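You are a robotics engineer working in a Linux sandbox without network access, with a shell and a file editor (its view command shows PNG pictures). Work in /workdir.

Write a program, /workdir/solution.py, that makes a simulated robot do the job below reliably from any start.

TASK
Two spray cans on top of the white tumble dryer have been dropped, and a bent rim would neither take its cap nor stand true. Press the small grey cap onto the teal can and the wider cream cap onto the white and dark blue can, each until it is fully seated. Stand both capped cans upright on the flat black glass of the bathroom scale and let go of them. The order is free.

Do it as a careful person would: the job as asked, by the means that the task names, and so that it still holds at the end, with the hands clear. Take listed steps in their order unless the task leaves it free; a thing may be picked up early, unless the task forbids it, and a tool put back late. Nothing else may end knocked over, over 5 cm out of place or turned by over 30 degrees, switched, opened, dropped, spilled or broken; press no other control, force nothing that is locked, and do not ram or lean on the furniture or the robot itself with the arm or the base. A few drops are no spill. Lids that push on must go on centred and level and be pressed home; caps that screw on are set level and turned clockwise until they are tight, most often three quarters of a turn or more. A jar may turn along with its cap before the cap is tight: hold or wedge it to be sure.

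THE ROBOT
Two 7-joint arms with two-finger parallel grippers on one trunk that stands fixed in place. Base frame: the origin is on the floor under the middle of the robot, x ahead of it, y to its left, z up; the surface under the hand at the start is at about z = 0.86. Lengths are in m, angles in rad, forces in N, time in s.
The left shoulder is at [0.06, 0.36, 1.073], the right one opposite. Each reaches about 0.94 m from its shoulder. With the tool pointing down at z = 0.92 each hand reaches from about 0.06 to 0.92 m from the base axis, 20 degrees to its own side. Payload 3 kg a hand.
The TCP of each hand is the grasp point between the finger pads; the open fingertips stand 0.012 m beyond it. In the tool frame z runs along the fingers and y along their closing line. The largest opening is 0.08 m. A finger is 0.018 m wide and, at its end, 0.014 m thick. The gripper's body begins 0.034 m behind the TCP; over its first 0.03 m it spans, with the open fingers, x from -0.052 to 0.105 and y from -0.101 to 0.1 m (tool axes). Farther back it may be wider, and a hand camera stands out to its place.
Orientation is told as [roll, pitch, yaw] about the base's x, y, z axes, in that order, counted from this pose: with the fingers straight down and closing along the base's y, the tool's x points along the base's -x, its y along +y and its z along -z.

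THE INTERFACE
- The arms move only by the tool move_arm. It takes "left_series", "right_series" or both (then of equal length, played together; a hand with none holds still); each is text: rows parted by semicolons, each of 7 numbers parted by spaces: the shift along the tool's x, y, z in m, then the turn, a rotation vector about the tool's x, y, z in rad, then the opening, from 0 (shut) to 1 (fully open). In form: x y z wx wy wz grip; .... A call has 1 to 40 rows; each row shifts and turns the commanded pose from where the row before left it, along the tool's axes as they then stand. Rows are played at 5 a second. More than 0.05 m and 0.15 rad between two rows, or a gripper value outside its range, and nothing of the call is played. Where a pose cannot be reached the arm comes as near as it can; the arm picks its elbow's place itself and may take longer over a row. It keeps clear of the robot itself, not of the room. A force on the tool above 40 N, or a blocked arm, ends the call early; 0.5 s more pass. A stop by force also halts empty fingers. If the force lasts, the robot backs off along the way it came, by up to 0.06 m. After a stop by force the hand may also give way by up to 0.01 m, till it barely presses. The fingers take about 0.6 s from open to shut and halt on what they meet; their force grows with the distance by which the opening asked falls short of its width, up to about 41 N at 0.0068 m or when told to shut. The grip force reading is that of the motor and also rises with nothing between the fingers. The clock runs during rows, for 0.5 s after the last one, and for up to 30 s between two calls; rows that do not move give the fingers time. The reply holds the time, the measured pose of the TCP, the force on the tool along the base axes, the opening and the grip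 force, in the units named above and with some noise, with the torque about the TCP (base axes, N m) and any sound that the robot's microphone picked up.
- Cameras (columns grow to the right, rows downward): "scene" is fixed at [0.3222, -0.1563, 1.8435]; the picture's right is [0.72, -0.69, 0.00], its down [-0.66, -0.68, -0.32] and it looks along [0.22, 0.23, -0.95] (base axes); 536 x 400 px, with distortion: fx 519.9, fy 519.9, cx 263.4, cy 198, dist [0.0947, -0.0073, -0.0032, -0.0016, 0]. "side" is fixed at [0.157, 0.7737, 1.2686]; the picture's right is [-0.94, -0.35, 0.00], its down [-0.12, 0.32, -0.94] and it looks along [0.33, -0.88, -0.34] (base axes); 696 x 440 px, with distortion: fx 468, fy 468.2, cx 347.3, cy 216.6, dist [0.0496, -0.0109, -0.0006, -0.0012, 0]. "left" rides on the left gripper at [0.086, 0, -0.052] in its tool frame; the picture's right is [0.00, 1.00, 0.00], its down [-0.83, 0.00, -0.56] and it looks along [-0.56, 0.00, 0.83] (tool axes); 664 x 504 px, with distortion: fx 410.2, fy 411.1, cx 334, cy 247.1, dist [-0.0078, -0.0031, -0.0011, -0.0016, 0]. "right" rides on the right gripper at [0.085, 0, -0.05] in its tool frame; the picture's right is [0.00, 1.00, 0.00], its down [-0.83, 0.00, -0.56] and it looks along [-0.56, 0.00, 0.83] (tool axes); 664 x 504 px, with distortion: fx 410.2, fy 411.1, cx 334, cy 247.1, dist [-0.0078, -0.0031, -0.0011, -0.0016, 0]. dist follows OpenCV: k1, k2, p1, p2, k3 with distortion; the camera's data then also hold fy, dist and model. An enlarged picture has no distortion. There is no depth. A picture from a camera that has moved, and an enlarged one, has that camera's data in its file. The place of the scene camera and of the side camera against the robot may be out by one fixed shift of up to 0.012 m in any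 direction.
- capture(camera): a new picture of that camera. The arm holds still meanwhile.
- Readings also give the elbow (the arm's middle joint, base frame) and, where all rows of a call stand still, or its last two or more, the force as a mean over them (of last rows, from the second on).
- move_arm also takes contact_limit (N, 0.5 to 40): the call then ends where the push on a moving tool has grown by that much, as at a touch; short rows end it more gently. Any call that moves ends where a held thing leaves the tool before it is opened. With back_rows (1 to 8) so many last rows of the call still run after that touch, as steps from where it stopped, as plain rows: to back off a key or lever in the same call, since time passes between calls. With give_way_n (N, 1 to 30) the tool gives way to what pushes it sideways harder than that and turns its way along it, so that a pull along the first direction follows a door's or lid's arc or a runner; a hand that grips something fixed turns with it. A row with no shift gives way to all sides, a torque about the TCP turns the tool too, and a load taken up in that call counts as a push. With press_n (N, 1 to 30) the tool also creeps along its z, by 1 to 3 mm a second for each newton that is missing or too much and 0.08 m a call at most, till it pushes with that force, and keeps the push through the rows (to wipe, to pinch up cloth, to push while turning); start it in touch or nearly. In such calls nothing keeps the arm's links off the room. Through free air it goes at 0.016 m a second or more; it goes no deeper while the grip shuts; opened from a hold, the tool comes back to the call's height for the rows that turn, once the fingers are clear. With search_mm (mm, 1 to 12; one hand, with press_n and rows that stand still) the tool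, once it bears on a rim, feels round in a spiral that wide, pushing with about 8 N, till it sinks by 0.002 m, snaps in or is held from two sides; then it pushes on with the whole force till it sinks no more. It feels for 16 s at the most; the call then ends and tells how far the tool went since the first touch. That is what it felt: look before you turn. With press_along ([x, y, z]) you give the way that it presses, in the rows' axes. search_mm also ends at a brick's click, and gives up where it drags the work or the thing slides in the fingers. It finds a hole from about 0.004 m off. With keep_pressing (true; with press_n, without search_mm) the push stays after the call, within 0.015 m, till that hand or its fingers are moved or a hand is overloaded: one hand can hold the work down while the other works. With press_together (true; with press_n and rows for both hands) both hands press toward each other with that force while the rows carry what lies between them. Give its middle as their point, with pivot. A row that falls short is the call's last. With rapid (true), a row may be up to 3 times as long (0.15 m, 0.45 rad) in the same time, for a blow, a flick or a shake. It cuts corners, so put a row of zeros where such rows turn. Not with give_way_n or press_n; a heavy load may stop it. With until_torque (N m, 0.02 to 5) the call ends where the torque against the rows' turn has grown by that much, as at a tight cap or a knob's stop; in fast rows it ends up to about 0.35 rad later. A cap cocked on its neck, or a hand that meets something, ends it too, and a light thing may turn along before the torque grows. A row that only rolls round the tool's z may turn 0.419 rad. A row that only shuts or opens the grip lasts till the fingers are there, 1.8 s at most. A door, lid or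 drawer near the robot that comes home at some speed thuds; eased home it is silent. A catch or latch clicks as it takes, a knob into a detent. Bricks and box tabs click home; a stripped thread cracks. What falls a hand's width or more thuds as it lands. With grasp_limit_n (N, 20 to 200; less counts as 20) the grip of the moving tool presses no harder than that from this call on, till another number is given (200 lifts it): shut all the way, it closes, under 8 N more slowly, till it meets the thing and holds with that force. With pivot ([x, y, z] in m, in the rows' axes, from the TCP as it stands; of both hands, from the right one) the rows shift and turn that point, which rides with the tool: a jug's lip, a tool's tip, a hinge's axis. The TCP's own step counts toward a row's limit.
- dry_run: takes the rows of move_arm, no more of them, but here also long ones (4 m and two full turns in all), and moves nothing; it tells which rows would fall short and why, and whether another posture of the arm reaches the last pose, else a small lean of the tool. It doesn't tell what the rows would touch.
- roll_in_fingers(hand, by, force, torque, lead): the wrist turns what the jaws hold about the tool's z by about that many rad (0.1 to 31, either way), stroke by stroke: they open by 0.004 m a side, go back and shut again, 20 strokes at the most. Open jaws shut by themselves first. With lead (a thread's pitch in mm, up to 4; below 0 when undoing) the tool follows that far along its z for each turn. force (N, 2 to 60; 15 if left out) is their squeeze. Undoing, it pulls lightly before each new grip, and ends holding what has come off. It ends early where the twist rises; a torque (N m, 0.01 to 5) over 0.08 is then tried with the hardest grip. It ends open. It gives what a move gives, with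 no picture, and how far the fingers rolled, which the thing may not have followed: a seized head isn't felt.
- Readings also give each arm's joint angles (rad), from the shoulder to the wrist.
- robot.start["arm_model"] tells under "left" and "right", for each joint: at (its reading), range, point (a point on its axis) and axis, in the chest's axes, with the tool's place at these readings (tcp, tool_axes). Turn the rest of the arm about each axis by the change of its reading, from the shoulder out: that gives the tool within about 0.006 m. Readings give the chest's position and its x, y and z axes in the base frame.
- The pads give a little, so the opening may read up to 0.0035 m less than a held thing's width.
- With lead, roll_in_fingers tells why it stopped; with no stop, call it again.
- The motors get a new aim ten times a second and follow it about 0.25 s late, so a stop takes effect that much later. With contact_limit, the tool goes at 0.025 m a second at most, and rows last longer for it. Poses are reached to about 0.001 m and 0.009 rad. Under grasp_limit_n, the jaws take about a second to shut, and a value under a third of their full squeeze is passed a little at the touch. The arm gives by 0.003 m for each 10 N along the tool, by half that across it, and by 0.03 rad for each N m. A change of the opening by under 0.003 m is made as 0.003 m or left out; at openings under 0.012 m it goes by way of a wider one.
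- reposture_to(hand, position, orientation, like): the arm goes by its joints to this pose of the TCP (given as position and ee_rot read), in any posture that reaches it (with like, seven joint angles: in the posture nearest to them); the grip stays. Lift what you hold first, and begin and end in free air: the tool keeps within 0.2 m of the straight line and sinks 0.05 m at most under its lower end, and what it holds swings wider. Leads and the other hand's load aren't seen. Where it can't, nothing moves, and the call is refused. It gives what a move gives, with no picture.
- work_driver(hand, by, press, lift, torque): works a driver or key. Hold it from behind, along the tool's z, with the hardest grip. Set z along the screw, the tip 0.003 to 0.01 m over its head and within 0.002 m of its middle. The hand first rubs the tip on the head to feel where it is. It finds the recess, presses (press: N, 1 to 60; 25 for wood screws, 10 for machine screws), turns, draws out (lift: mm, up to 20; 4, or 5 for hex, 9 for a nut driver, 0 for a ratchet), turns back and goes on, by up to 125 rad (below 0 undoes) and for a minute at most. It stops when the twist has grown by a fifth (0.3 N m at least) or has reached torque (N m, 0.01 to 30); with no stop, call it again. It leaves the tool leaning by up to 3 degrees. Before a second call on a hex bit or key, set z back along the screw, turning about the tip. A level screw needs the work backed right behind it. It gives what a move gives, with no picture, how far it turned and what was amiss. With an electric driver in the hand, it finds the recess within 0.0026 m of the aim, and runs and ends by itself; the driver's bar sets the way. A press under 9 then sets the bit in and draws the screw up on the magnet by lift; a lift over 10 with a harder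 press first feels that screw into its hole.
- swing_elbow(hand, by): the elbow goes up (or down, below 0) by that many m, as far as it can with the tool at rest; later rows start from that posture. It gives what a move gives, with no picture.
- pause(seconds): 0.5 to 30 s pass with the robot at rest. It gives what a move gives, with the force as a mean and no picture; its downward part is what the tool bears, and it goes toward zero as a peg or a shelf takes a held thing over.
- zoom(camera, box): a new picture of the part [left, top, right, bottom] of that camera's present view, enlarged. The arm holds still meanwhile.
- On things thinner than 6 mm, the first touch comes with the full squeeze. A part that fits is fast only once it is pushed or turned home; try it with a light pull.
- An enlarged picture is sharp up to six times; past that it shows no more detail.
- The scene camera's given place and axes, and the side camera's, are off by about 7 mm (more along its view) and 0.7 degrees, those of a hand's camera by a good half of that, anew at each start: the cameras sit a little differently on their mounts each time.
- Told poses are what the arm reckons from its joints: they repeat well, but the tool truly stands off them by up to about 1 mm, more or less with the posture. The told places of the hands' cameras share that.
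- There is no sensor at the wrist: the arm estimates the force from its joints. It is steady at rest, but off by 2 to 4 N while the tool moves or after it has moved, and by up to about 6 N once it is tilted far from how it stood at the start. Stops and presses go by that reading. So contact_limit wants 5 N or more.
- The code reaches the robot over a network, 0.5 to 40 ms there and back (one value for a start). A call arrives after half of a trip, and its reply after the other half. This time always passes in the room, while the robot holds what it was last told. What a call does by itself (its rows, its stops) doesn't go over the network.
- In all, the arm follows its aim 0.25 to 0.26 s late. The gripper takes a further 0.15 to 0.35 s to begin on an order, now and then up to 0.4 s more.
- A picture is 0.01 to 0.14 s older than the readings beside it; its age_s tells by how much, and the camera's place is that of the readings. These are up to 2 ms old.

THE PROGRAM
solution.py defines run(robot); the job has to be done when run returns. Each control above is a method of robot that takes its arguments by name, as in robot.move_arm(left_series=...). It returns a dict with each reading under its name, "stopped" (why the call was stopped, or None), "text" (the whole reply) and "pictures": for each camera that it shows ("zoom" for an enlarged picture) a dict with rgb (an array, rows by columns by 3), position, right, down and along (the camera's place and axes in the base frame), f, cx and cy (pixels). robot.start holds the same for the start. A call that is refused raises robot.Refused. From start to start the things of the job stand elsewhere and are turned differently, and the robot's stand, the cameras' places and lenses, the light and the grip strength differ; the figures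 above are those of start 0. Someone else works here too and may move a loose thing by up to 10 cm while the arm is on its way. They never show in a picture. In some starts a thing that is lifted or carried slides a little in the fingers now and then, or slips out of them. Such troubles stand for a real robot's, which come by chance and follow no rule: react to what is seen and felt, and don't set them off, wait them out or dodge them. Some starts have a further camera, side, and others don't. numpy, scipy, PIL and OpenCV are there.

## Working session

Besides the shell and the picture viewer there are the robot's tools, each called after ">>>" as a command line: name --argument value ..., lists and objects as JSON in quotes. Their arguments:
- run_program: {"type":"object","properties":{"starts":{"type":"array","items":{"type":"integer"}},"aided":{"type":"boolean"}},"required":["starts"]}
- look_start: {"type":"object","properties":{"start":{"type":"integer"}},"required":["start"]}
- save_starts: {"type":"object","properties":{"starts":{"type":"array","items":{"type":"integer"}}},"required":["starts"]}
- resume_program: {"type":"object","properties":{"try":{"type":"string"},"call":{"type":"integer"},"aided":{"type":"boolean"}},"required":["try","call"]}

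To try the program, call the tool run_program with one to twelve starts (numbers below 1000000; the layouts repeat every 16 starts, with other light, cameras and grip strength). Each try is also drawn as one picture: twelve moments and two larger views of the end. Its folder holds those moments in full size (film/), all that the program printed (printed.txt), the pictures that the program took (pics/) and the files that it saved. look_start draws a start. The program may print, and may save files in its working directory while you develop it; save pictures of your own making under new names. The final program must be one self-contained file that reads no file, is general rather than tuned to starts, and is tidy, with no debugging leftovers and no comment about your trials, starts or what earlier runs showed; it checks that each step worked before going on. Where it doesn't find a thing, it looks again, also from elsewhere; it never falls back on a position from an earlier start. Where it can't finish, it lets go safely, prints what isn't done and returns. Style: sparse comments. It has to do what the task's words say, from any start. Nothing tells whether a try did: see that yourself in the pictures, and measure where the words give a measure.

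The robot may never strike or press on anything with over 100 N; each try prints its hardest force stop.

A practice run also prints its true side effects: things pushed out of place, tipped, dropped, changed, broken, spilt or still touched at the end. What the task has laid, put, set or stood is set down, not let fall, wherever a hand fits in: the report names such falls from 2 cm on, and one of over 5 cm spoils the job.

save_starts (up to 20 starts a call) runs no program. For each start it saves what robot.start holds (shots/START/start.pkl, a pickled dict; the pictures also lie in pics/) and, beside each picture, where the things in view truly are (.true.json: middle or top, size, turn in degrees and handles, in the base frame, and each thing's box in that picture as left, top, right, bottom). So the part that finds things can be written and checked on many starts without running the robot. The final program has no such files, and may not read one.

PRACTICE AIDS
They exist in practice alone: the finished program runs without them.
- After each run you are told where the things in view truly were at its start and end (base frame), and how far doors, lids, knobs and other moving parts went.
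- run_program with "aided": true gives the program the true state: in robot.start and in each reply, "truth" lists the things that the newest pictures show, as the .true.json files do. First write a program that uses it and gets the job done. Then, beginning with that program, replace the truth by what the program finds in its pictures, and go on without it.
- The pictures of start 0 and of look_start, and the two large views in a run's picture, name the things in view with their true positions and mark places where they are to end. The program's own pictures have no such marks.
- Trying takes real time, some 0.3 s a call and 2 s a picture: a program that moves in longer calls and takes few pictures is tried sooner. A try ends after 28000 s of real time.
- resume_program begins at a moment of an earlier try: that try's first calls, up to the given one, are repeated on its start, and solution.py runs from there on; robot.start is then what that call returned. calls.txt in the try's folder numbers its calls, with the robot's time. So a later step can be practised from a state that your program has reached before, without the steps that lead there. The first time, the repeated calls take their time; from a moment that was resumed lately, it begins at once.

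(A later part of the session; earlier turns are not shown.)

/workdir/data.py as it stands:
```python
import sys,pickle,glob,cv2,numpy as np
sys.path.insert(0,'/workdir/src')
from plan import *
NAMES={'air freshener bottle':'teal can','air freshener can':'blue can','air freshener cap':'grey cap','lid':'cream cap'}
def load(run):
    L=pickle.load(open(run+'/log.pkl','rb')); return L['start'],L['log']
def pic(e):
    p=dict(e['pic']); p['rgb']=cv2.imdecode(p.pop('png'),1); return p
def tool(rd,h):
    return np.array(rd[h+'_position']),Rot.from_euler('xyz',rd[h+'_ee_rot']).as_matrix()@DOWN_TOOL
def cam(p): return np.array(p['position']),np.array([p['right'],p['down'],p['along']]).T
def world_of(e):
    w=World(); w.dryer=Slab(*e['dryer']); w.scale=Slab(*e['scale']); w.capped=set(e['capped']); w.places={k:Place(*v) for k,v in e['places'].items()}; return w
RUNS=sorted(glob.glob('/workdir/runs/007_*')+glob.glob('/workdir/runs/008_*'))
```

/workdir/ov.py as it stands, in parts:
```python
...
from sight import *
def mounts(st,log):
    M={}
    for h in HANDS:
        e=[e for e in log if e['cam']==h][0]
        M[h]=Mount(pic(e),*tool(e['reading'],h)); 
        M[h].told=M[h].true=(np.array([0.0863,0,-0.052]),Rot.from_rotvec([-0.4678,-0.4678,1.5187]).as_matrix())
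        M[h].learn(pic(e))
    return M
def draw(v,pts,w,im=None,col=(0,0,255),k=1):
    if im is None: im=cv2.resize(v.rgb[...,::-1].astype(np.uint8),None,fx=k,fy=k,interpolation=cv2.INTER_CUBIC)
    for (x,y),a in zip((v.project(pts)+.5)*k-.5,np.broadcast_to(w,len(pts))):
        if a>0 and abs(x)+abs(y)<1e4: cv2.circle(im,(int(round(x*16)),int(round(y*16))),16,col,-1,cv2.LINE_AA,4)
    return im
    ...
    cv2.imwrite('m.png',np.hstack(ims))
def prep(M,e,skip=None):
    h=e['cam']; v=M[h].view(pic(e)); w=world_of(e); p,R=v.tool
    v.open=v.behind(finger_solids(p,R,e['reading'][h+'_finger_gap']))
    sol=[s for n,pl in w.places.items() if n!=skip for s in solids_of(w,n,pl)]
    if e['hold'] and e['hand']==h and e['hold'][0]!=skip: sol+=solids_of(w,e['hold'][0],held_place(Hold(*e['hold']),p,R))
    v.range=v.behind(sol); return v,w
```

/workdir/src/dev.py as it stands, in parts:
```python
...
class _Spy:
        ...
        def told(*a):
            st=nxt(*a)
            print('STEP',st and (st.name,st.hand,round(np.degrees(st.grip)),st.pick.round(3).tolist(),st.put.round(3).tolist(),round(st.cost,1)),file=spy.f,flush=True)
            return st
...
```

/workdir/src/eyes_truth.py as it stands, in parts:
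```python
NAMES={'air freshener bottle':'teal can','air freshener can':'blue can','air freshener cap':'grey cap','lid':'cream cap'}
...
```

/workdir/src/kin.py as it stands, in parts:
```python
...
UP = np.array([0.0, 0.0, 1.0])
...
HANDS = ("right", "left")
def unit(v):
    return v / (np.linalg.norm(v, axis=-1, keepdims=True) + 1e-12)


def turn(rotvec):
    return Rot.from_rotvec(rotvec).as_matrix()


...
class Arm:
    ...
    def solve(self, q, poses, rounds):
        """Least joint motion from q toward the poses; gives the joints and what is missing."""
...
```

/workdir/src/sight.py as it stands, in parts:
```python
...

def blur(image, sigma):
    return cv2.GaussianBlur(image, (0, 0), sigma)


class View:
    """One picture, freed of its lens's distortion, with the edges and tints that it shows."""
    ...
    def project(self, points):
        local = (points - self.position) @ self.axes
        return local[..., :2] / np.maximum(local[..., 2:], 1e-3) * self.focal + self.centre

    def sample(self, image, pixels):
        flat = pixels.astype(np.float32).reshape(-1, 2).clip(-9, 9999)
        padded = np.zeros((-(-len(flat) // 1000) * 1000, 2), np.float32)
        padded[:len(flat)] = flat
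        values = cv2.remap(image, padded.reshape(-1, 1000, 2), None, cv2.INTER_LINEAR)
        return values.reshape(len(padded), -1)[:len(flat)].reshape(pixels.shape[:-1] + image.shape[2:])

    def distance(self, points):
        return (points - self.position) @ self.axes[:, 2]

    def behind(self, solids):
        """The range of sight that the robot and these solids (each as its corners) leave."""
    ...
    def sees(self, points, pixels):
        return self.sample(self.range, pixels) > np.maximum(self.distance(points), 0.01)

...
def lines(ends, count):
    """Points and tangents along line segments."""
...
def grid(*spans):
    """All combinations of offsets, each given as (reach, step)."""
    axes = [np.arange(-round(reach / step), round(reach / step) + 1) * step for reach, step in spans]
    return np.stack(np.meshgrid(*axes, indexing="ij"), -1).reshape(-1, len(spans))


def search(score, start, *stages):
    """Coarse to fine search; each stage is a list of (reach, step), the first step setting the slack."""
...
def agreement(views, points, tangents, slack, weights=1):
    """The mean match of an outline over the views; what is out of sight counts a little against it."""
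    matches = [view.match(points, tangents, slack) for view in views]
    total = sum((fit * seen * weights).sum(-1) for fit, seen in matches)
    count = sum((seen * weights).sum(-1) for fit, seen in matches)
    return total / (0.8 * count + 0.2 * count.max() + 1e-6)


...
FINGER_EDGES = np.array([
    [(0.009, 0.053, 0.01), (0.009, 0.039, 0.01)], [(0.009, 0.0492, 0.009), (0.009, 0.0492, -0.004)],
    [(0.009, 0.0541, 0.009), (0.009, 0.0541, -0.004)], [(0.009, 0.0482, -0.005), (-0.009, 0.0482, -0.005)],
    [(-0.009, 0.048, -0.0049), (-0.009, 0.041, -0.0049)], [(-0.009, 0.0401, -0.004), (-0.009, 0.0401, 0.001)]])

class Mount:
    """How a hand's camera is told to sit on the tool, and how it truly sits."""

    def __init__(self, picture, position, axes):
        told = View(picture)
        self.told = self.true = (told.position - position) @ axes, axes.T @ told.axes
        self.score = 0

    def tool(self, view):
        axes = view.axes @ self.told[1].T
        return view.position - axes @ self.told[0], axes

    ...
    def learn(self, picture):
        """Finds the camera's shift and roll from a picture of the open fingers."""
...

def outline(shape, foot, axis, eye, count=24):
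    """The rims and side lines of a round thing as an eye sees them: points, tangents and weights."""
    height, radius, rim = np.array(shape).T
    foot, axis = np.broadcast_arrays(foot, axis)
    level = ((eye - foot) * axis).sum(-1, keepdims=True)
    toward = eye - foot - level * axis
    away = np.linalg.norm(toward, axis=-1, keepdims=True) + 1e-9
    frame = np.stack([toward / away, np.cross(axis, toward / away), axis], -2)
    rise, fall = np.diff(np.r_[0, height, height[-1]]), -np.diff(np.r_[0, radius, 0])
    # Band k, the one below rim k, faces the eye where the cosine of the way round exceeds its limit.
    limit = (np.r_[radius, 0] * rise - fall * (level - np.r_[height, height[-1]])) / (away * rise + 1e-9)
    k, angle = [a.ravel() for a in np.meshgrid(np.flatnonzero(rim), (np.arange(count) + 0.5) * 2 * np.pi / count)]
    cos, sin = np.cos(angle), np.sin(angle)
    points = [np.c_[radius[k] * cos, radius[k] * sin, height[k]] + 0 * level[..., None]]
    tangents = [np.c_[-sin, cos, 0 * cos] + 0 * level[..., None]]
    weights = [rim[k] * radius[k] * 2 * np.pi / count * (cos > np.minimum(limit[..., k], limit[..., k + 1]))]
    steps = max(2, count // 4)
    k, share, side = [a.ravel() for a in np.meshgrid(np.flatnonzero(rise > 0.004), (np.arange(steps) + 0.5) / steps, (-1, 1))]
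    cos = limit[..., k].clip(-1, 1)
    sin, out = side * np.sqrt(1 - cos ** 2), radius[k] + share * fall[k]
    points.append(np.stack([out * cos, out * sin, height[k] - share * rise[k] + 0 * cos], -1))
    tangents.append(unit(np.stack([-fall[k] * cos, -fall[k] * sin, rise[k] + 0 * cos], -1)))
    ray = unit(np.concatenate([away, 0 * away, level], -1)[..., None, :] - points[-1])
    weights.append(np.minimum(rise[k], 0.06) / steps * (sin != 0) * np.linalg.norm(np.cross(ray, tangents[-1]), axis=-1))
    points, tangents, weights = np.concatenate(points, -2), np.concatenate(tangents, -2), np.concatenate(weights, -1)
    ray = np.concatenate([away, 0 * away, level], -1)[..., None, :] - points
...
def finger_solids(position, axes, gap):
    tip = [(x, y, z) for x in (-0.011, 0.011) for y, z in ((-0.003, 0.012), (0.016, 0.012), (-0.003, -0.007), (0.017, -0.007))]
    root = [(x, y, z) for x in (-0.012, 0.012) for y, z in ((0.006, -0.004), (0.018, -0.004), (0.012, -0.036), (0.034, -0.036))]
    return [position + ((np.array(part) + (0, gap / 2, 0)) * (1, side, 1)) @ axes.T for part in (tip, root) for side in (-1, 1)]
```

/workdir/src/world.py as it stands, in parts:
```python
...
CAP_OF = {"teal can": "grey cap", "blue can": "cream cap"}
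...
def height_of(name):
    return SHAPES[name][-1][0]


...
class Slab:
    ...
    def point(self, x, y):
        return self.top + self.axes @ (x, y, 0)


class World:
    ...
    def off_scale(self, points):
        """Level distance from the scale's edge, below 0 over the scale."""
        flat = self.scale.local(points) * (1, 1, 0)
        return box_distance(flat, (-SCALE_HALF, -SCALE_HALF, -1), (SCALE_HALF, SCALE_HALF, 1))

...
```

```bash
cd /workdir && cat > ov2.py <<'E'
from ov import *
PROF={'teal can':[(0,.0267,1),(.0247,.0267,1),(.151,.0267,0),(.166,.0226,1),(.172,.0179,1),(.172,.0162,0),(.1792,.0162,1),(.1792,.003,0),(.183,.003,0),(.183,.0069,0),(.1972,.0069,1)],
'blue can':[(0,.0272,1),(.16,.0272,1),(.164,.0272,0),(.1756,.0204,0),(.181,.016,0),(.1825,.016,1),(.1825,.013,1),(.1825,.008,0),(.1927,.008,1)],
'grey cap':[(0,.0188,1),(.0408,.0188,1)],'cream cap':[(0,.0278,1),(.0497,.0278,0),(.0518,.0267,1)]}
def crop(v,pts,w,size=420):
    px=v.project(pts[w>0]); c=(px.min(0)+px.max(0))/2; k=size/(np.ptp(px,axis=0).max()*1.25)
    M=np.array([[k,0,size/2-k*c[0]],[0,k,size/2-k*c[1]]]); im=cv2.warpAffine(v.rgb[...,::-1].astype(np.uint8),M,(size,size),flags=cv2.INTER_CUBIC)
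    for x,y in px@M[:,:2].T+M[:,2]: cv2.circle(im,(int(round(x*16)),int(round(y*16))),14,(0,0,255),-1,cv2.LINE_AA,4)
    return im
def sheet(ims,cols,out='m.png'):
    while len(ims)%cols: ims.append(0*ims[0])
    cv2.imwrite(out,np.vstack([np.hstack(ims[i:i+cols]) for i in range(0,len(ims),cols)]))
if __name__=='__main__':
  ims=[]
  for n in ('cream cap','blue can'):
    for r in RUNS[::4]:
        st,log=load(r); M=mounts(st,log)
        e=[e for e in log if e['cam'] in HANDS and e['tag']=='close '+n and n in e['places'] and n not in e['capped']][0]
        v,w=prep(M,e,n); f=e['places'][n][0]; pts,t,w=outline(PROF[n],f,UP,v.position,36)
        if n in CAP_OF: w=w*(pts[:,2]>f[2]+.13)
        b,s=search(lambda g,sl:agreement([v],pts+np.c_[g,0*g[:,0]][:,None],t,sl,w),[0,0],[(.003,.0006)]*2,[(.0006,.00015)]*2)
        pts=pts+np.r_[b,0]; ims.append(crop(v,pts,w*v.sees(pts,v.project(pts)))); print(n,b.round(4),round(s,2))
  sheet(ims,4)
E
OMP_NUM_THREADS=1 python3 ov2.py
```

```text
cream cap [-0.0021  0.0001] 0.33
cream cap [ 0.0001 -0.0013] 0.52
cream cap [-0.0004  0.0001] 0.39
cream cap [-0.0006 -0.0003] 0.36
blue can [ 0.001  -0.0001] 0.42
blue can [ 0.0004 -0.0006] 0.52
blue can [0.0001 0.0004] 0.41
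blue can [-0.0003  0.    ] 0.39
```

View /workdir/m.png

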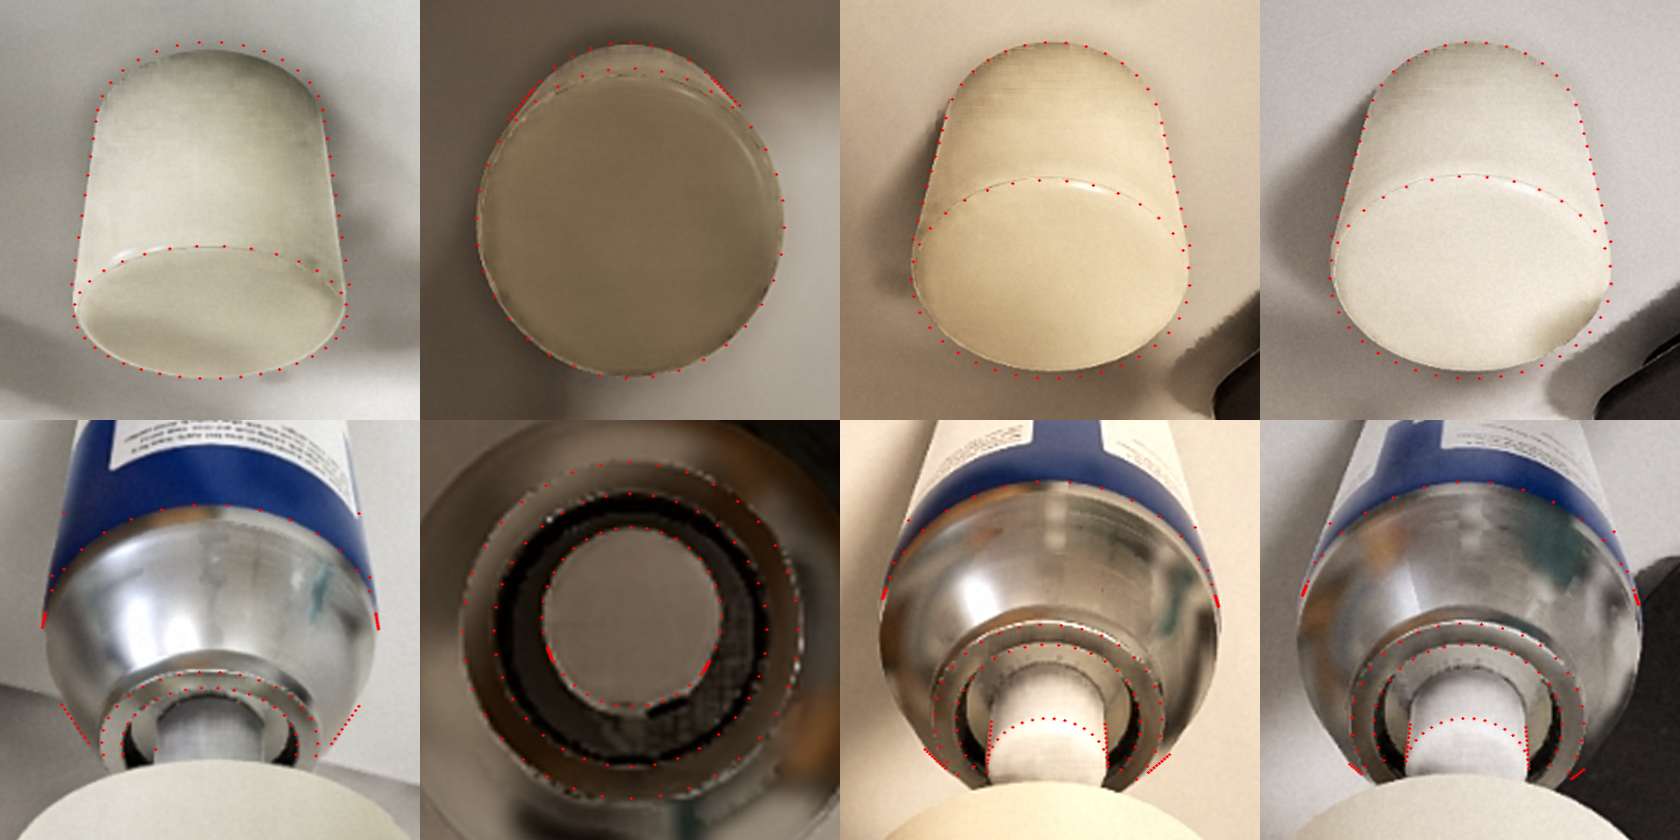

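```bash
cd /workdir && python3 - <<'E'
p='src/sight.py'; s=open(p).read()
s=s.replace("np.meshgrid(np.flatnonzero(rim), (np.arange(count)","np.meshgrid(np.flatnonzero(rim >= 0), (np.arange(count)")
s=s.replace("""    weights = [rim[k] * radius[k] * 2 * np.pi / count * (cos > np.minimum(limit[..., k], limit[..., k + 1]))]
""","""    below, above = cos > limit[..., k], cos > limit[..., k + 1]
    weights = [radius[k] * 2 * np.pi / count * np.where(below & above, rim[k], below | above)]
""")
s=s.replace("np.flatnonzero(rise > 0.004)","np.flatnonzero(rise > 0.003)")
open(p,'w').write(s)
E
cat > prof.py <<'E'
from ov2 import *
np.set_printoptions(precision=2,suppress=True,linewidth=200)
PROF['teal can']=[(0,.0267,1),(.0247,.0267,1),(.151,.0267,0),(.166,.0226,1),(.172,.0179,1),(.172,.0162,-1),(.1792,.0162,1),(.1792,.003,-1),(.183,.003,-1),(.183,.0069,0),(.1972,.0069,1)]
PROF['blue can']=[(0,.0272,1),(.16,.0272,1),(.164,.0272,0),(.1756,.0204,0),(.180,.016,-1),(.1825,.016,1),(.1825,.013,1),(.1825,.008,-1),(.1927,.008,.5)]
PROF['cream cap']=[(0,.0275,1),(.047,.0271,0),(.0505,.0255,.5)]
for n in sys.argv[1:]:
    D=[]
    for r in RUNS:
        st,log=load(r); M=mounts(st,log)
        for e in log:
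            if e['cam'] in HANDS and e['tag'] in('close '+n,'high') and n in e['places'] and n not in e['capped']:
                f=e['places'][n][0]; v,w=prep(M,e,n); top=f+UP*height_of(n)*.9
                if not v.sees(top[None],v.project(top[None]))[0] or v.distance(top)>.23: continue
                v.rgb=None; D.append([v,f,np.zeros(2),e['tag'],r[-3:]])
    P=np.array(PROF[n]); print(n,len(D))
    def refit(d,P,*stages):
        pts,t,w=outline(P,d[1]+np.r_[d[2],0],UP,d[0].position,36); w=w*(pts[:,2]-d[1][2]>height_of(n)-.07); k=w>0; pts,t,w=pts[k],t[k],w[k]
        return search(lambda g,sl:agreement([d[0]],pts+np.c_[g-d[2],0*g[:,0]][:,None],t,.0003,w),d[2],*stages)
    for it in range(4):
        S=[]
        for d in D:
            d[2],s=refit(d,P,[(.003,.0004)]*2,[(.0003,.0001)]*2); S.append(s)
        E=np.array([d[2] for d in D])*1000; print('err sd',E.std(0),'max',np.abs(E).max(0),'score',np.sort(S)[:5],np.median(S))
        for k in range(len(P)):
            for j in (0,1):
                if (k==0 and j==0) or (n in CAP_OF and P[k,0]<.1 and j==0): continue
                idx=[i for i in range(len(P)) if abs(P[i,j]-P[k,j])<1e-9 and (abs(i-k)<=2)]
                if k!=idx[0]: continue
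                def f(x):
                    Q=P.copy(); Q[idx,j]+=x; return np.mean([refit(d,Q,[(.0006,.0003)]*2)[1] for d in D])-.001*(x*1000)**2 if (np.diff(Q[:,0])>=0).all() else -9
                xs=np.array([-1.2,-.6,-.3,0,.3,.6,1.2])/1000/(1+it*.6); P[idx,j]+=xs[np.argmax([f(x) for x in xs])]
    print([(round(a,4),round(b,4),c) for a,b,c in P.tolist()])
    # error along the camera's heading
    print('along/across',np.array([[d[2]@unit((d[1]-d[0].position)[:2]),np.cross(unit((d[1]-d[0].position)[:2]),d[2])] for d in D]).mean(0)*1000)
E
export OMP_NUM_THREADS=1; (python3 prof.py "teal can" "grey cap" > a.txt 2>&1 & python3 prof.py "blue can" "cream cap" > b.txt 2>&1; wait); cat a.txt b.txt | grep -v -i deprec
```

```text
  print('along/across',np.array([[d[2]@unit((d[1]-d[0].position)[:2]),np.cross(unit((d[1]-d[0].position)[:2]),d[2])] for d in D]).mean(0)*1000)
teal can 25
err sd [0.98 0.88] max [2.4 2. ] score [0.39 0.4  0.4  0.42 0.42] 0.4906047233408216
err sd [0.99 0.88] max [2.7 1.9] score [0.4  0.4  0.41 0.42 0.43] 0.5013693777919491
err sd [0.97 0.89] max [2.5 2. ] score [0.39 0.4  0.41 0.42 0.44] 0.5095231147951983
err sd [1.   0.88] max [2.6 1.9] score [0.4  0.4  0.41 0.43 0.44] 0.5122667526052405
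[(0.0, 0.0267, 1.0), (0.0247, 0.0267, 1.0), (0.1516, 0.0267, 0.0), (0.1659, 0.0226, 1.0), (0.1719, 0.0178, 1.0), (0.1719, 0.0162, -1.0), (0.1793, 0.0162, 1.0), (0.1793, 0.0031, -1.0), (0.1843, 0.0031, -1.0), (0.1843, 0.0067, 0.0), (0.1972, 0.0067, 1.0)]
along/across [-0.25  0.04]
grey cap 17
err sd [0.5  0.89] max [1.3 2. ] score [0.32 0.38 0.47 0.48 0.48] 0.4983441822240719
err sd [0.5  0.84] max [1.4 1.9] score [0.33 0.38 0.47 0.47 0.48] 0.5077260060641012
err sd [0.58 0.87] max [1.9 1.8] score [0.33 0.38 0.47 0.48 0.48] 0.5075171190973904
err sd [0.58 0.87] max [1.9 1.8] score [0.33 0.38 0.47 0.48 0.48] 0.5075171190973904
[(0.0, 0.0188, 1.0), (0.0405, 0.0188, 1.0)]
along/across [-0.1   0.22]
  print('along/across',np.array([[d[2]@unit((d[1]-d[0].position)[:2]),np.cross(unit((d[1]-d[0].position)[:2]),d[2])] for d in D]).mean(0)*1000)
blue can 20
err sd [1.17 0.83] max [3.5 2.4] score [0.29 0.29 0.33 0.33 0.33] 0.3602207671370787
err sd [1.13 0.86] max [3.5 2.2] score [0.35 0.36 0.36 0.37 0.38] 0.4148464292670412
err sd [1.14 0.87] max [3.5 2.2] score [0.36 0.36 0.36 0.37 0.39] 0.4195354623621609
err sd [1.17 0.82] max [3.8 2. ] score [0.36 0.36 0.37 0.39 0.4 ] 0.4232956347277661
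[(0.0, 0.0266, 1.0), (0.1599, 0.0266, 1.0), (0.1629, 0.0266, 0.0), (0.1761, 0.0204, 0.0), (0.1795, 0.016, -1.0), (0.1831, 0.016, 1.0), (0.1831, 0.0129, 1.0), (0.1831, 0.008, -1.0), (0.1931, 0.008, 0.5)]
along/across [-0.17  0.24]
cream cap 23
err sd [0.9  0.98] max [1.8 2.7] score [0.29 0.33 0.35 0.36 0.36] 0.40693550124872435
err sd [0.82 0.93] max [1.4 2.5] score [0.24 0.4  0.45 0.45 0.45] 0.5300324445926711
err sd [0.87 0.83] max [1.8 1.8] score [0.24 0.42 0.45 0.47 0.48] 0.5574477292433355
err sd [0.9  0.82] max [1.9 1.6] score [0.25 0.43 0.45 0.49 0.49] 0.5460551354806995
[(0.0, 0.0278, 1.0), (0.0479, 0.0274, 0.0), (0.0501, 0.0269, 0.5)]
along/across [-0.5  -0.08]
```

```bash
cd /workdir && python3 - <<'E'
p='src/sight.py'; s=open(p).read()
s=s.replace('''def blur(image, sigma):''','''# Each thing's rims from the foot up: height, radius, and how plainly the rim shows (-1: never).
RIMS = {
    "teal can": [(0, 0.0267, 1), (0.025, 0.0267, 1), (0.1516, 0.0267, 0), (0.166, 0.0226, 1), (0.172, 0.0178, 1),
                 (0.172, 0.0162, -1), (0.1793, 0.0162, 1), (0.1793, 0.003, -1), (0.184, 0.003, -1),
                 (0.184, 0.0067, 0), (0.1972, 0.0067, 1)],
    "blue can": [(0, 0.0266, 1), (0.16, 0.0266, 1), (0.163, 0.0266, 0), (0.176, 0.0204, 0), (0.1795, 0.016, -1),
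                 (0.183, 0.016, 1), (0.183, 0.0129, 1), (0.183, 0.008, -1), (0.193, 0.008, 0.5)],
    "grey cap": [(0, 0.0188, 1), (0.0406, 0.0188, 1)],
    "cream cap": [(0, 0.0278, 1), (0.048, 0.0274, 0), (0.0503, 0.0268, 0.5)],
}


def blur(image, sigma):''',1)
open(p,'w').write(s)
E
cat > ev1.py <<'E'
from ov2 import *
np.set_printoptions(precision=1,suppress=True,linewidth=200)
INV={v:k for k,v in NAMES.items()}
for r in RUNS:
    st,log=load(r); M=mounts(st,log); o=[]
    for h in HANDS:
        T=[]
        for e in log:
            if e['cam']==h and e['reading'][h+'_finger_gap']>.0795:
                m=Mount(pic(e),*tool(e['reading'],h)); m.told=M[h].told; m.learn(pic(e)); T.append((m.true[0]-m.told[0])@m.told[1])
        o.append('%s d%s sd%s'%(h[0],np.mean(T,0)*1000,np.std(T,0)*1000))
    for e in log:
        for n in CAP_OF:
            if e['cam'] in HANDS and e['tag']=='close '+n and e['hold']:
                v,w=prep(M,e,n); f=e['places'][n][0]; pts,t,w=outline(RIMS[n],f,UP,v.position,36); w=w*(pts[:,2]>f[2]+.13)
                b,s=search(lambda g,sl:agreement([v],pts+g[:,None],t,sl,w),[0,0,0],[(.004,.0006)]*2+[(0,1)],[(.0006,.00015)]*2+[(0,1)])
                b3,s3=search(lambda g,sl:agreement([v],pts+g[:,None],t,sl,w),b,[(.003,.0005)]*3,[(.0004,.0001)]*3)
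                o.append('| %s %s %s %.2f %s %.2f'%(n[0],e['cam'][0],b[:2]*1000,s,b3*1000,s3))
    print(r[-3:],*o,flush=True)
E
OMP_NUM_THREADS=1 python3 ev1.py
```

```text
100 r d[-0.5 -1.4 -0.6] sd[0.1 0.1 0.1] l d[-7.2 -1.9  1.6] sd[0. 0. 0.] | t r [0.3 0. ] 0.44 [0.2 0.  0.1] 0.44 | b r [ 0.6 -0.3] 0.43 [ 0.3 -0.4  0.4] 0.44
101 r d[-3.5 -4.4 -4.8] sd[0. 0. 0.] l d[-4.7  3.3 -6.2] sd[0.1 0.  0. ] | t r [-0.3 -0.3] 0.51 [-0.2 -0.2 -0.3] 0.52 | b l [0.5 1.3] 0.43 [0.2 1.3 0.4] 0.43
102 r d[1.6 1.7 2.7] sd[0.1 0.1 0.1] l d[-3.   1.3  8.9] sd[0.1 0.  0.1] | b r [0.6 0.3] 0.51 [0.6 0.2 0.3] 0.51 | t l [0.  1.2] 0.45 [-0.4  2.   1.1] 0.48
103 r d[ 2.4 -2.4 -6.8] sd[0.  0.  0.1] l d[-0.2  4.3 -5.5] sd[0. 0. 0.] | b l [-1.6  0.1] 0.36 [-1.4  0.  -0.4] 0.37 | t r [-0.5  0.7] 0.51 [-0.8  0.2  1.2] 0.55
t96 r d[-1.5 -2.3 -4.9] sd[0.1 0.  0. ] l d[-1.3  3.5 -1.7] sd[0.  0.1 0.1] | b r [ 0.3 -0.7] 0.48 [ 0.3 -0.7  0. ] 0.48 | t r [-0.1 -0.9] 0.58 [-0.  -0.7 -0.4] 0.59
t97 r d[-0.1 -8.8 -2.6] sd[0.  0.1 0.1] l d[ 2.1 -1.2  1.9] sd[0.1 0.  0. ] | t l [-0.6 -1.6] 0.42 [-0.6 -1.6  0.3] 0.42 | b l [ 0.  -1.9] 0.41 [-0.3 -1.6  0.4] 0.42
t98 r d[ 2.4  0.1 -6.2] sd[0.1 0.1 0.1] l d[-2.4  3.1 -0.5] sd[0.  0.  0.1] | t r [0.  0.7] 0.59 [-0.1  0.6  0.4] 0.60 | b l [1.1 0.6] 0.38 [ 1.2  0.5 -0.2] 0.38
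t99 r d[ 3.  -2.6 -1.5] sd[0. 0. 0.] l d[ 3.2 -4.1 -2.2] sd[0.1 0.1 0.1] | b l [-2.1  0.6] 0.51 [-2.1  0.5 -0.3] 0.51 | t r [0.1 0.1] 0.53 [ 0.2  0.3 -0.4] 0.54
104 r d[ 1.2 -4.4 -1.4] sd[0.  0.1 0.1] l d[-3.   1.9 -7.5] sd[0.1 0.  0.1] | b r [-0.3  0.1] 0.45 [-0.3  0.1  0. ] 0.45 | t r [ 0.  -0.1] 0.57 [-0.2 -0.2  0.4] 0.58
105 r d[ 0.8  0.2 -7.2] sd[0. 0. 0.] l d[-2.7 -2.1 -8.9] sd[0.1 0.1 0.1] | t l [0.7 0.6] 0.34 [ 1.3 -1.2 -2.4] 0.55 | b l [0.1 0.7] 0.37 [ 0.9  0.3 -2.7] 0.44
106 r d[1.1 1.4 3.3] sd[0.1 0.1 0.1] l d[4.4 0.7 1.6] sd[0. 0. 0.] | b r [ 0.6 -0.1] 0.47 [-0.  -0.1  2.4] 0.50
107 r d[-4.2 -1.3  8.5] sd[0.  0.1 0. ] l d[-5.1 -4.2  5.2] sd[0.1 0.  0. ] | t r [-0.3  0.7] 0.53 [-0.2  0.8 -0.3] 0.54 | b l [1.1 0.7] 0.64 [ 1.1  0.7 -0.7] 0.65
108 r d[2.6 1.  6.1] sd[0.1 0.1 0.1] l d[ 2.6 -0.3  3.3] sd[0.  0.1 0.1] | b r [-0.7 -0.3] 0.45 [-0.6 -0.3 -0.2] 0.45 | t l [1.2 0. ] 0.40 [ 1.2  0.  -0.7] 0.41
109 r d[-0.9  0.2  2.3] sd[0.  0.1 0. ] l d[-1.7 -2.6  0.2] sd[0. 0. 0.] | b l [ 0.5 -0.9] 0.37 [ 0.  -0.5  0.7] 0.39 | t r [-0.1  0.3] 0.48 [-0.1  0.2  0.4] 0.49
110 r d[ 1.8 -0.4  3.6] sd[0.1 0.1 0.1] l d[-1.2  0.5  7.8] sd[0.1 0.1 0.1] | t l [0.6 0.9] 0.42 [ 0.6  0.9 -1.3] 0.45 | b r [-0.5 -0.6] 0.40 [-0.7 -0.6  0.2] 0.40
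111 r d[ 1.6 -0.9  5.1] sd[0. 0. 0.] l d[4.5 0.9 1.4] sd[0.  0.1 0.1] | t r [-0.1 -0.3] 0.47 [ 0.2 -0.2 -0.9] 0.50 | b l [-1.1  1.2] 0.38 [-1.2  0.7  1.4] 0.40
```

```bash
cd /workdir && python3 - <<'E'
from data import *
np.set_printoptions(precision=1,suppress=True,linewidth=200)
o=[]
for f in sorted(glob.glob('shots/*/start.pkl'))[:14]:
    s=pickle.load(open(f,'rb'))
    print(f[6:9],*[((cam(s['pictures'][h])[0]-tool(s,h)[0])@tool(s,h)[1]*1000,Rot.from_matrix(tool(s,h)[1].T@cam(s['pictures'][h])[1]).as_rotvec()*1000) for h in HANDS])
for r in ('runs/008_start105','runs/008_start106'):
    st,log=load(r)
    for h in HANDS: print(r[-3:],h,*[(cam(e['pic'])[0]-tool(e['reading'],h)[0])@tool(e['reading'],h)[1]*1000 for e in log if e['cam']==h][:6])
E
```

```text
0/s (array([ 85.2,   0.3, -49.9]), array([-468.4, -469.3, 1519.7])) (array([ 86.5,  -1.1, -51.9]), array([-467.7, -469.3, 1520.5]))
1/s (array([ 86.2,   0. , -51.8]), array([-468.1, -469.1, 1520.8])) (array([ 87.1,   0.6, -51.8]), array([-467.6, -467.7, 1520.2]))
10/ (array([ 86.6,   0.1, -51.8]), array([-467.8, -468.4, 1518.8])) (array([ 85.6,   0.6, -51.7]), array([-467.3, -468.7, 1519.2]))
11/ (array([ 86.6,  -0.1, -52.1]), array([-467.1, -468.3, 1518.1])) (array([ 85.5,   0.7, -51.7]), array([-468.3, -468.8, 1517.2]))
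12/ (array([ 86.2,  -0.1, -51.6]), array([-467.3, -466.6, 1519.8])) (array([ 87.2,  -0.9, -51.8]), array([-467.5, -466.3, 1519. ]))
13/ (array([ 86. ,  -0. , -52.1]), array([-465.2, -466.6, 1519.4])) (array([ 87.4,  -0.1, -51.9]), array([-467. , -466.4, 1517.6]))
14/ (array([ 86.6,  -0.2, -51.7]), array([-470.1, -468.8, 1518.4])) (array([ 85. ,   0.9, -51.6]), array([-469.5, -466.9, 1518.8]))
15/ (array([ 86.6,   0.2, -52. ]), array([-467.1, -467. , 1520.8])) (array([ 85.3,   0.1, -51.5]), array([-467.8, -466.5, 1520.2]))
2/s (array([ 86.3,   0. , -52.1]), array([-470. , -469.4, 1519.1])) (array([ 86.1,  -0.8, -51.7]), array([-469.2, -469.6, 1518.3]))
200 (array([ 86.4,   0.1, -52. ]), array([-467.3, -466.7, 1522.1])) (array([ 87.2,  -0.4, -51.6]), array([-468.9, -466.8, 1520.1]))
201 (array([ 86.3,  -0.1, -51.7]), array([-468.3, -468.4, 1521.4])) (array([ 86.5,  -1.2, -51.6]), array([-468.5, -467.5, 1520.3]))
202 (array([ 86.4,   0.1, -51.9]), array([-467.9, -468.6, 1519.7])) (array([ 86.7,   1.1, -51.5]), array([-467.5, -468.7, 1519.7]))
203 (array([ 86.4,   0. , -52.2]), array([-467.7, -467.9, 1520.5])) (array([ 86. ,   0.9, -51.8]), array([-468.8, -468.3, 1520.3]))
204 (array([ 86.1,  -0. , -51.9]), array([-467. , -469.1, 1520.6])) (array([ 87.6,   0.3, -51.7]), array([-467.3, -468.8, 1520.8]))
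105 right [ 86.7  -0.  -52. ] [ 86.5   0.1 -51.7] [ 86.8  -0.  -52. ] [ 86.4   0.  -52.2]
105 left [ 84.5   0.9 -48.6] [ 84.9   1.4 -49. ] [ 84.8   1.1 -48.9] [ 84.9   0.6 -48.8] [ 85.3   0.9 -48.9] [ 84.9   0.7 -49.1]
106 right [ 86.7   0.7 -52.1] [ 86.4  -0.1 -51.8] [ 86.2  -0.  -51.9] [ 86.2   0.1 -52.3] [ 86.1  -0.2 -51.8] [ 86.2  -0.4 -51.9]
106 left [ 85.8   0.5 -51.9] [ 85.7   0.6 -51.3] [ 86.    0.3 -51.5]
```

```bash
cd /workdir && python3 - <<'E'
p='src/sight.py'; s=open(p).read()
i=s.index('class Mount:'); j=s.index('def outline(')
s=s[:i]+'''def find_mount(picture, position, axes):
    """How a hand's camera truly sits on the tool, from a picture of the open fingers; and how sure that is."""
    view = View(picture)
    place, look = view.position, view.axes = (view.position - position) @ axes, axes.T @ view.axes
    points, tangents = lines(np.r_[FINGER_EDGES, FINGER_EDGES * (1, -1, 1)], 8)

    def score(trials, slack):
        rays = points - place - trials[:, None, :3] @ look.T
        return agreement([view], place + rays - np.cross(trials[:, None, 3:] * look[:, 2], rays), tangents, slack)

    best, quality = search(score, np.zeros(4), [(0.0108, 0.0012)] * 2 + [(0.02, 0.002), (0, 1)],
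                           [(0.002, 0.0005)] * 3 + [(0.016, 0.008)], [(0.0006, 0.00015)] * 3 + [(0.006, 0.002)])
    return (place + look @ best[:3], turn(best[3] * look[:, 2]) @ look), quality


'''+s[j:]
open(p,'w').write(s)
p='ov.py'; s=open(p).read()
i=s.index('def mounts'); j=s.index('def draw')
s=s[:i]+'''def mounts(st,log):
    M={}
    for h in HANDS:
        e=[e for e in log if e['cam']==h][0]; M[h]=find_mount(pic(e),*tool(e['reading'],h))[0]
    return M
def mview(M,e):
    v=View(pic(e)); h=e['cam']
    if h in HANDS:
        p,R=v.tool=tool(e['reading'],h); v.position,v.axes=p+R@M[h][0],R@M[h][1]
        v.open=v.range=v.behind(finger_solids(p,R,e['reading'][h+'_finger_gap']))
    return v
'''+s[j:]
s=s.replace("v=M[h].view(pic(e)); w=world_of(e); p,R=v.tool\n    v.open=v.behind(finger_solids(p,R,e['reading'][h+'_finger_gap']))","v=mview(M,e); w=world_of(e); p,R=v.tool")
i=s.index("if __name__"); j=s.index("def prep"); s=s[:i]+s[j:]
open(p,'w').write(s)
E
cat > col0.py <<'E'
from ov2 import *
def resid(v,w):
    im=blur(v.rgb,1.0)+10; lum=np.log(im.mean(2)); ab=np.dstack([np.log(im[...,0]/im[...,1]),np.log(im[...,1]/im[...,2])])
    g=grid((.27,.01),(.28,.01),(0,1))@w.dryer.axes.T+w.dryer.top; g=g[w.off_scale(g)>.02]; px=v.project(g); k=v.sees(g,px); px=px[k]
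    L=v.sample(lum,px); C=v.sample(ab,px); ref=np.percentile(L,70); A=np.c_[np.ones(len(L)),L-ref]; wt=(L>ref-1.0)*1.; co=np.array([np.median(C,0),[0,0]])
    for it in range(6):
        W=wt/(1+(np.linalg.norm(C-A@co,axis=1)/.02)**2); co=np.linalg.solve((A.T*W)@A+np.diag([1e-6,.002*W.sum()]),(A.T*W)@C)
    return lum-ref,ab-co[0]-np.clip(lum-ref,-1,.3)[...,None]*co[1],co,ref
if __name__=='__main__':
  ims=[]
  for r in [RUNS[i] for i in map(int,sys.argv[1:])]:
    st,log=load(r); M=mounts(st,log); w=world_of(log[5])
    for e in log[:3]:
        v=mview(M,e); L,C,co,ref=resid(v,w); print(r[-3:],e['cam'],co.round(3).tolist(),int(np.exp(ref)))
        px=v.project(np.array([w.dryer.point(x,y)+z*UP for x in(-.3,.3) for y in(-.3,.3) for z in(0,.1)])); lo=px.min(0).clip(0).astype(int); hi=px.max(0).astype(int)
        lab=np.dstack([np.full_like(L,150),128+C[...,0]*600-C[...,1]*100,128+C[...,1]*500+C[...,0]*200]).clip(0,255).astype(np.uint8)
        for im in (v.rgb[...,::-1].astype(np.uint8),cv2.cvtColor(lab,cv2.COLOR_Lab2BGR)): ims.append(cv2.resize(im[lo[1]:hi[1],lo[0]:hi[0]],(330,290)))
  sheet(ims,6)
E
OMP_NUM_THREADS=1 python3 col0.py 0 2 6 9
```

```text
100 scene [[0.03, 0.052], [-0.096, -0.119]] 248
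100 right [[0.004, 0.009], [-0.049, -0.098]] 251
100 left [[0.023, 0.05], [-0.055, -0.091]] 250
102 scene [[0.024, 0.042], [-0.073, -0.118]] 239
102 right [[0.024, 0.032], [-0.069, -0.105]] 214
102 left [[0.031, 0.05], [-0.064, -0.11]] 230
t98 scene [[0.003, 0.016], [-0.08, -0.095]] 240
t98 right [[0.033, 0.027], [-0.084, -0.101]] 234
t98 left [[0.025, 0.033], [-0.154, -0.121]] 261
105 scene [[0.063, 0.065], [-0.081, -0.101]] 210
105 right [[0.037, 0.069], [-0.07, -0.089]] 184
105 left [[0.041, 0.092], [-0.073, -0.094]] 215
```

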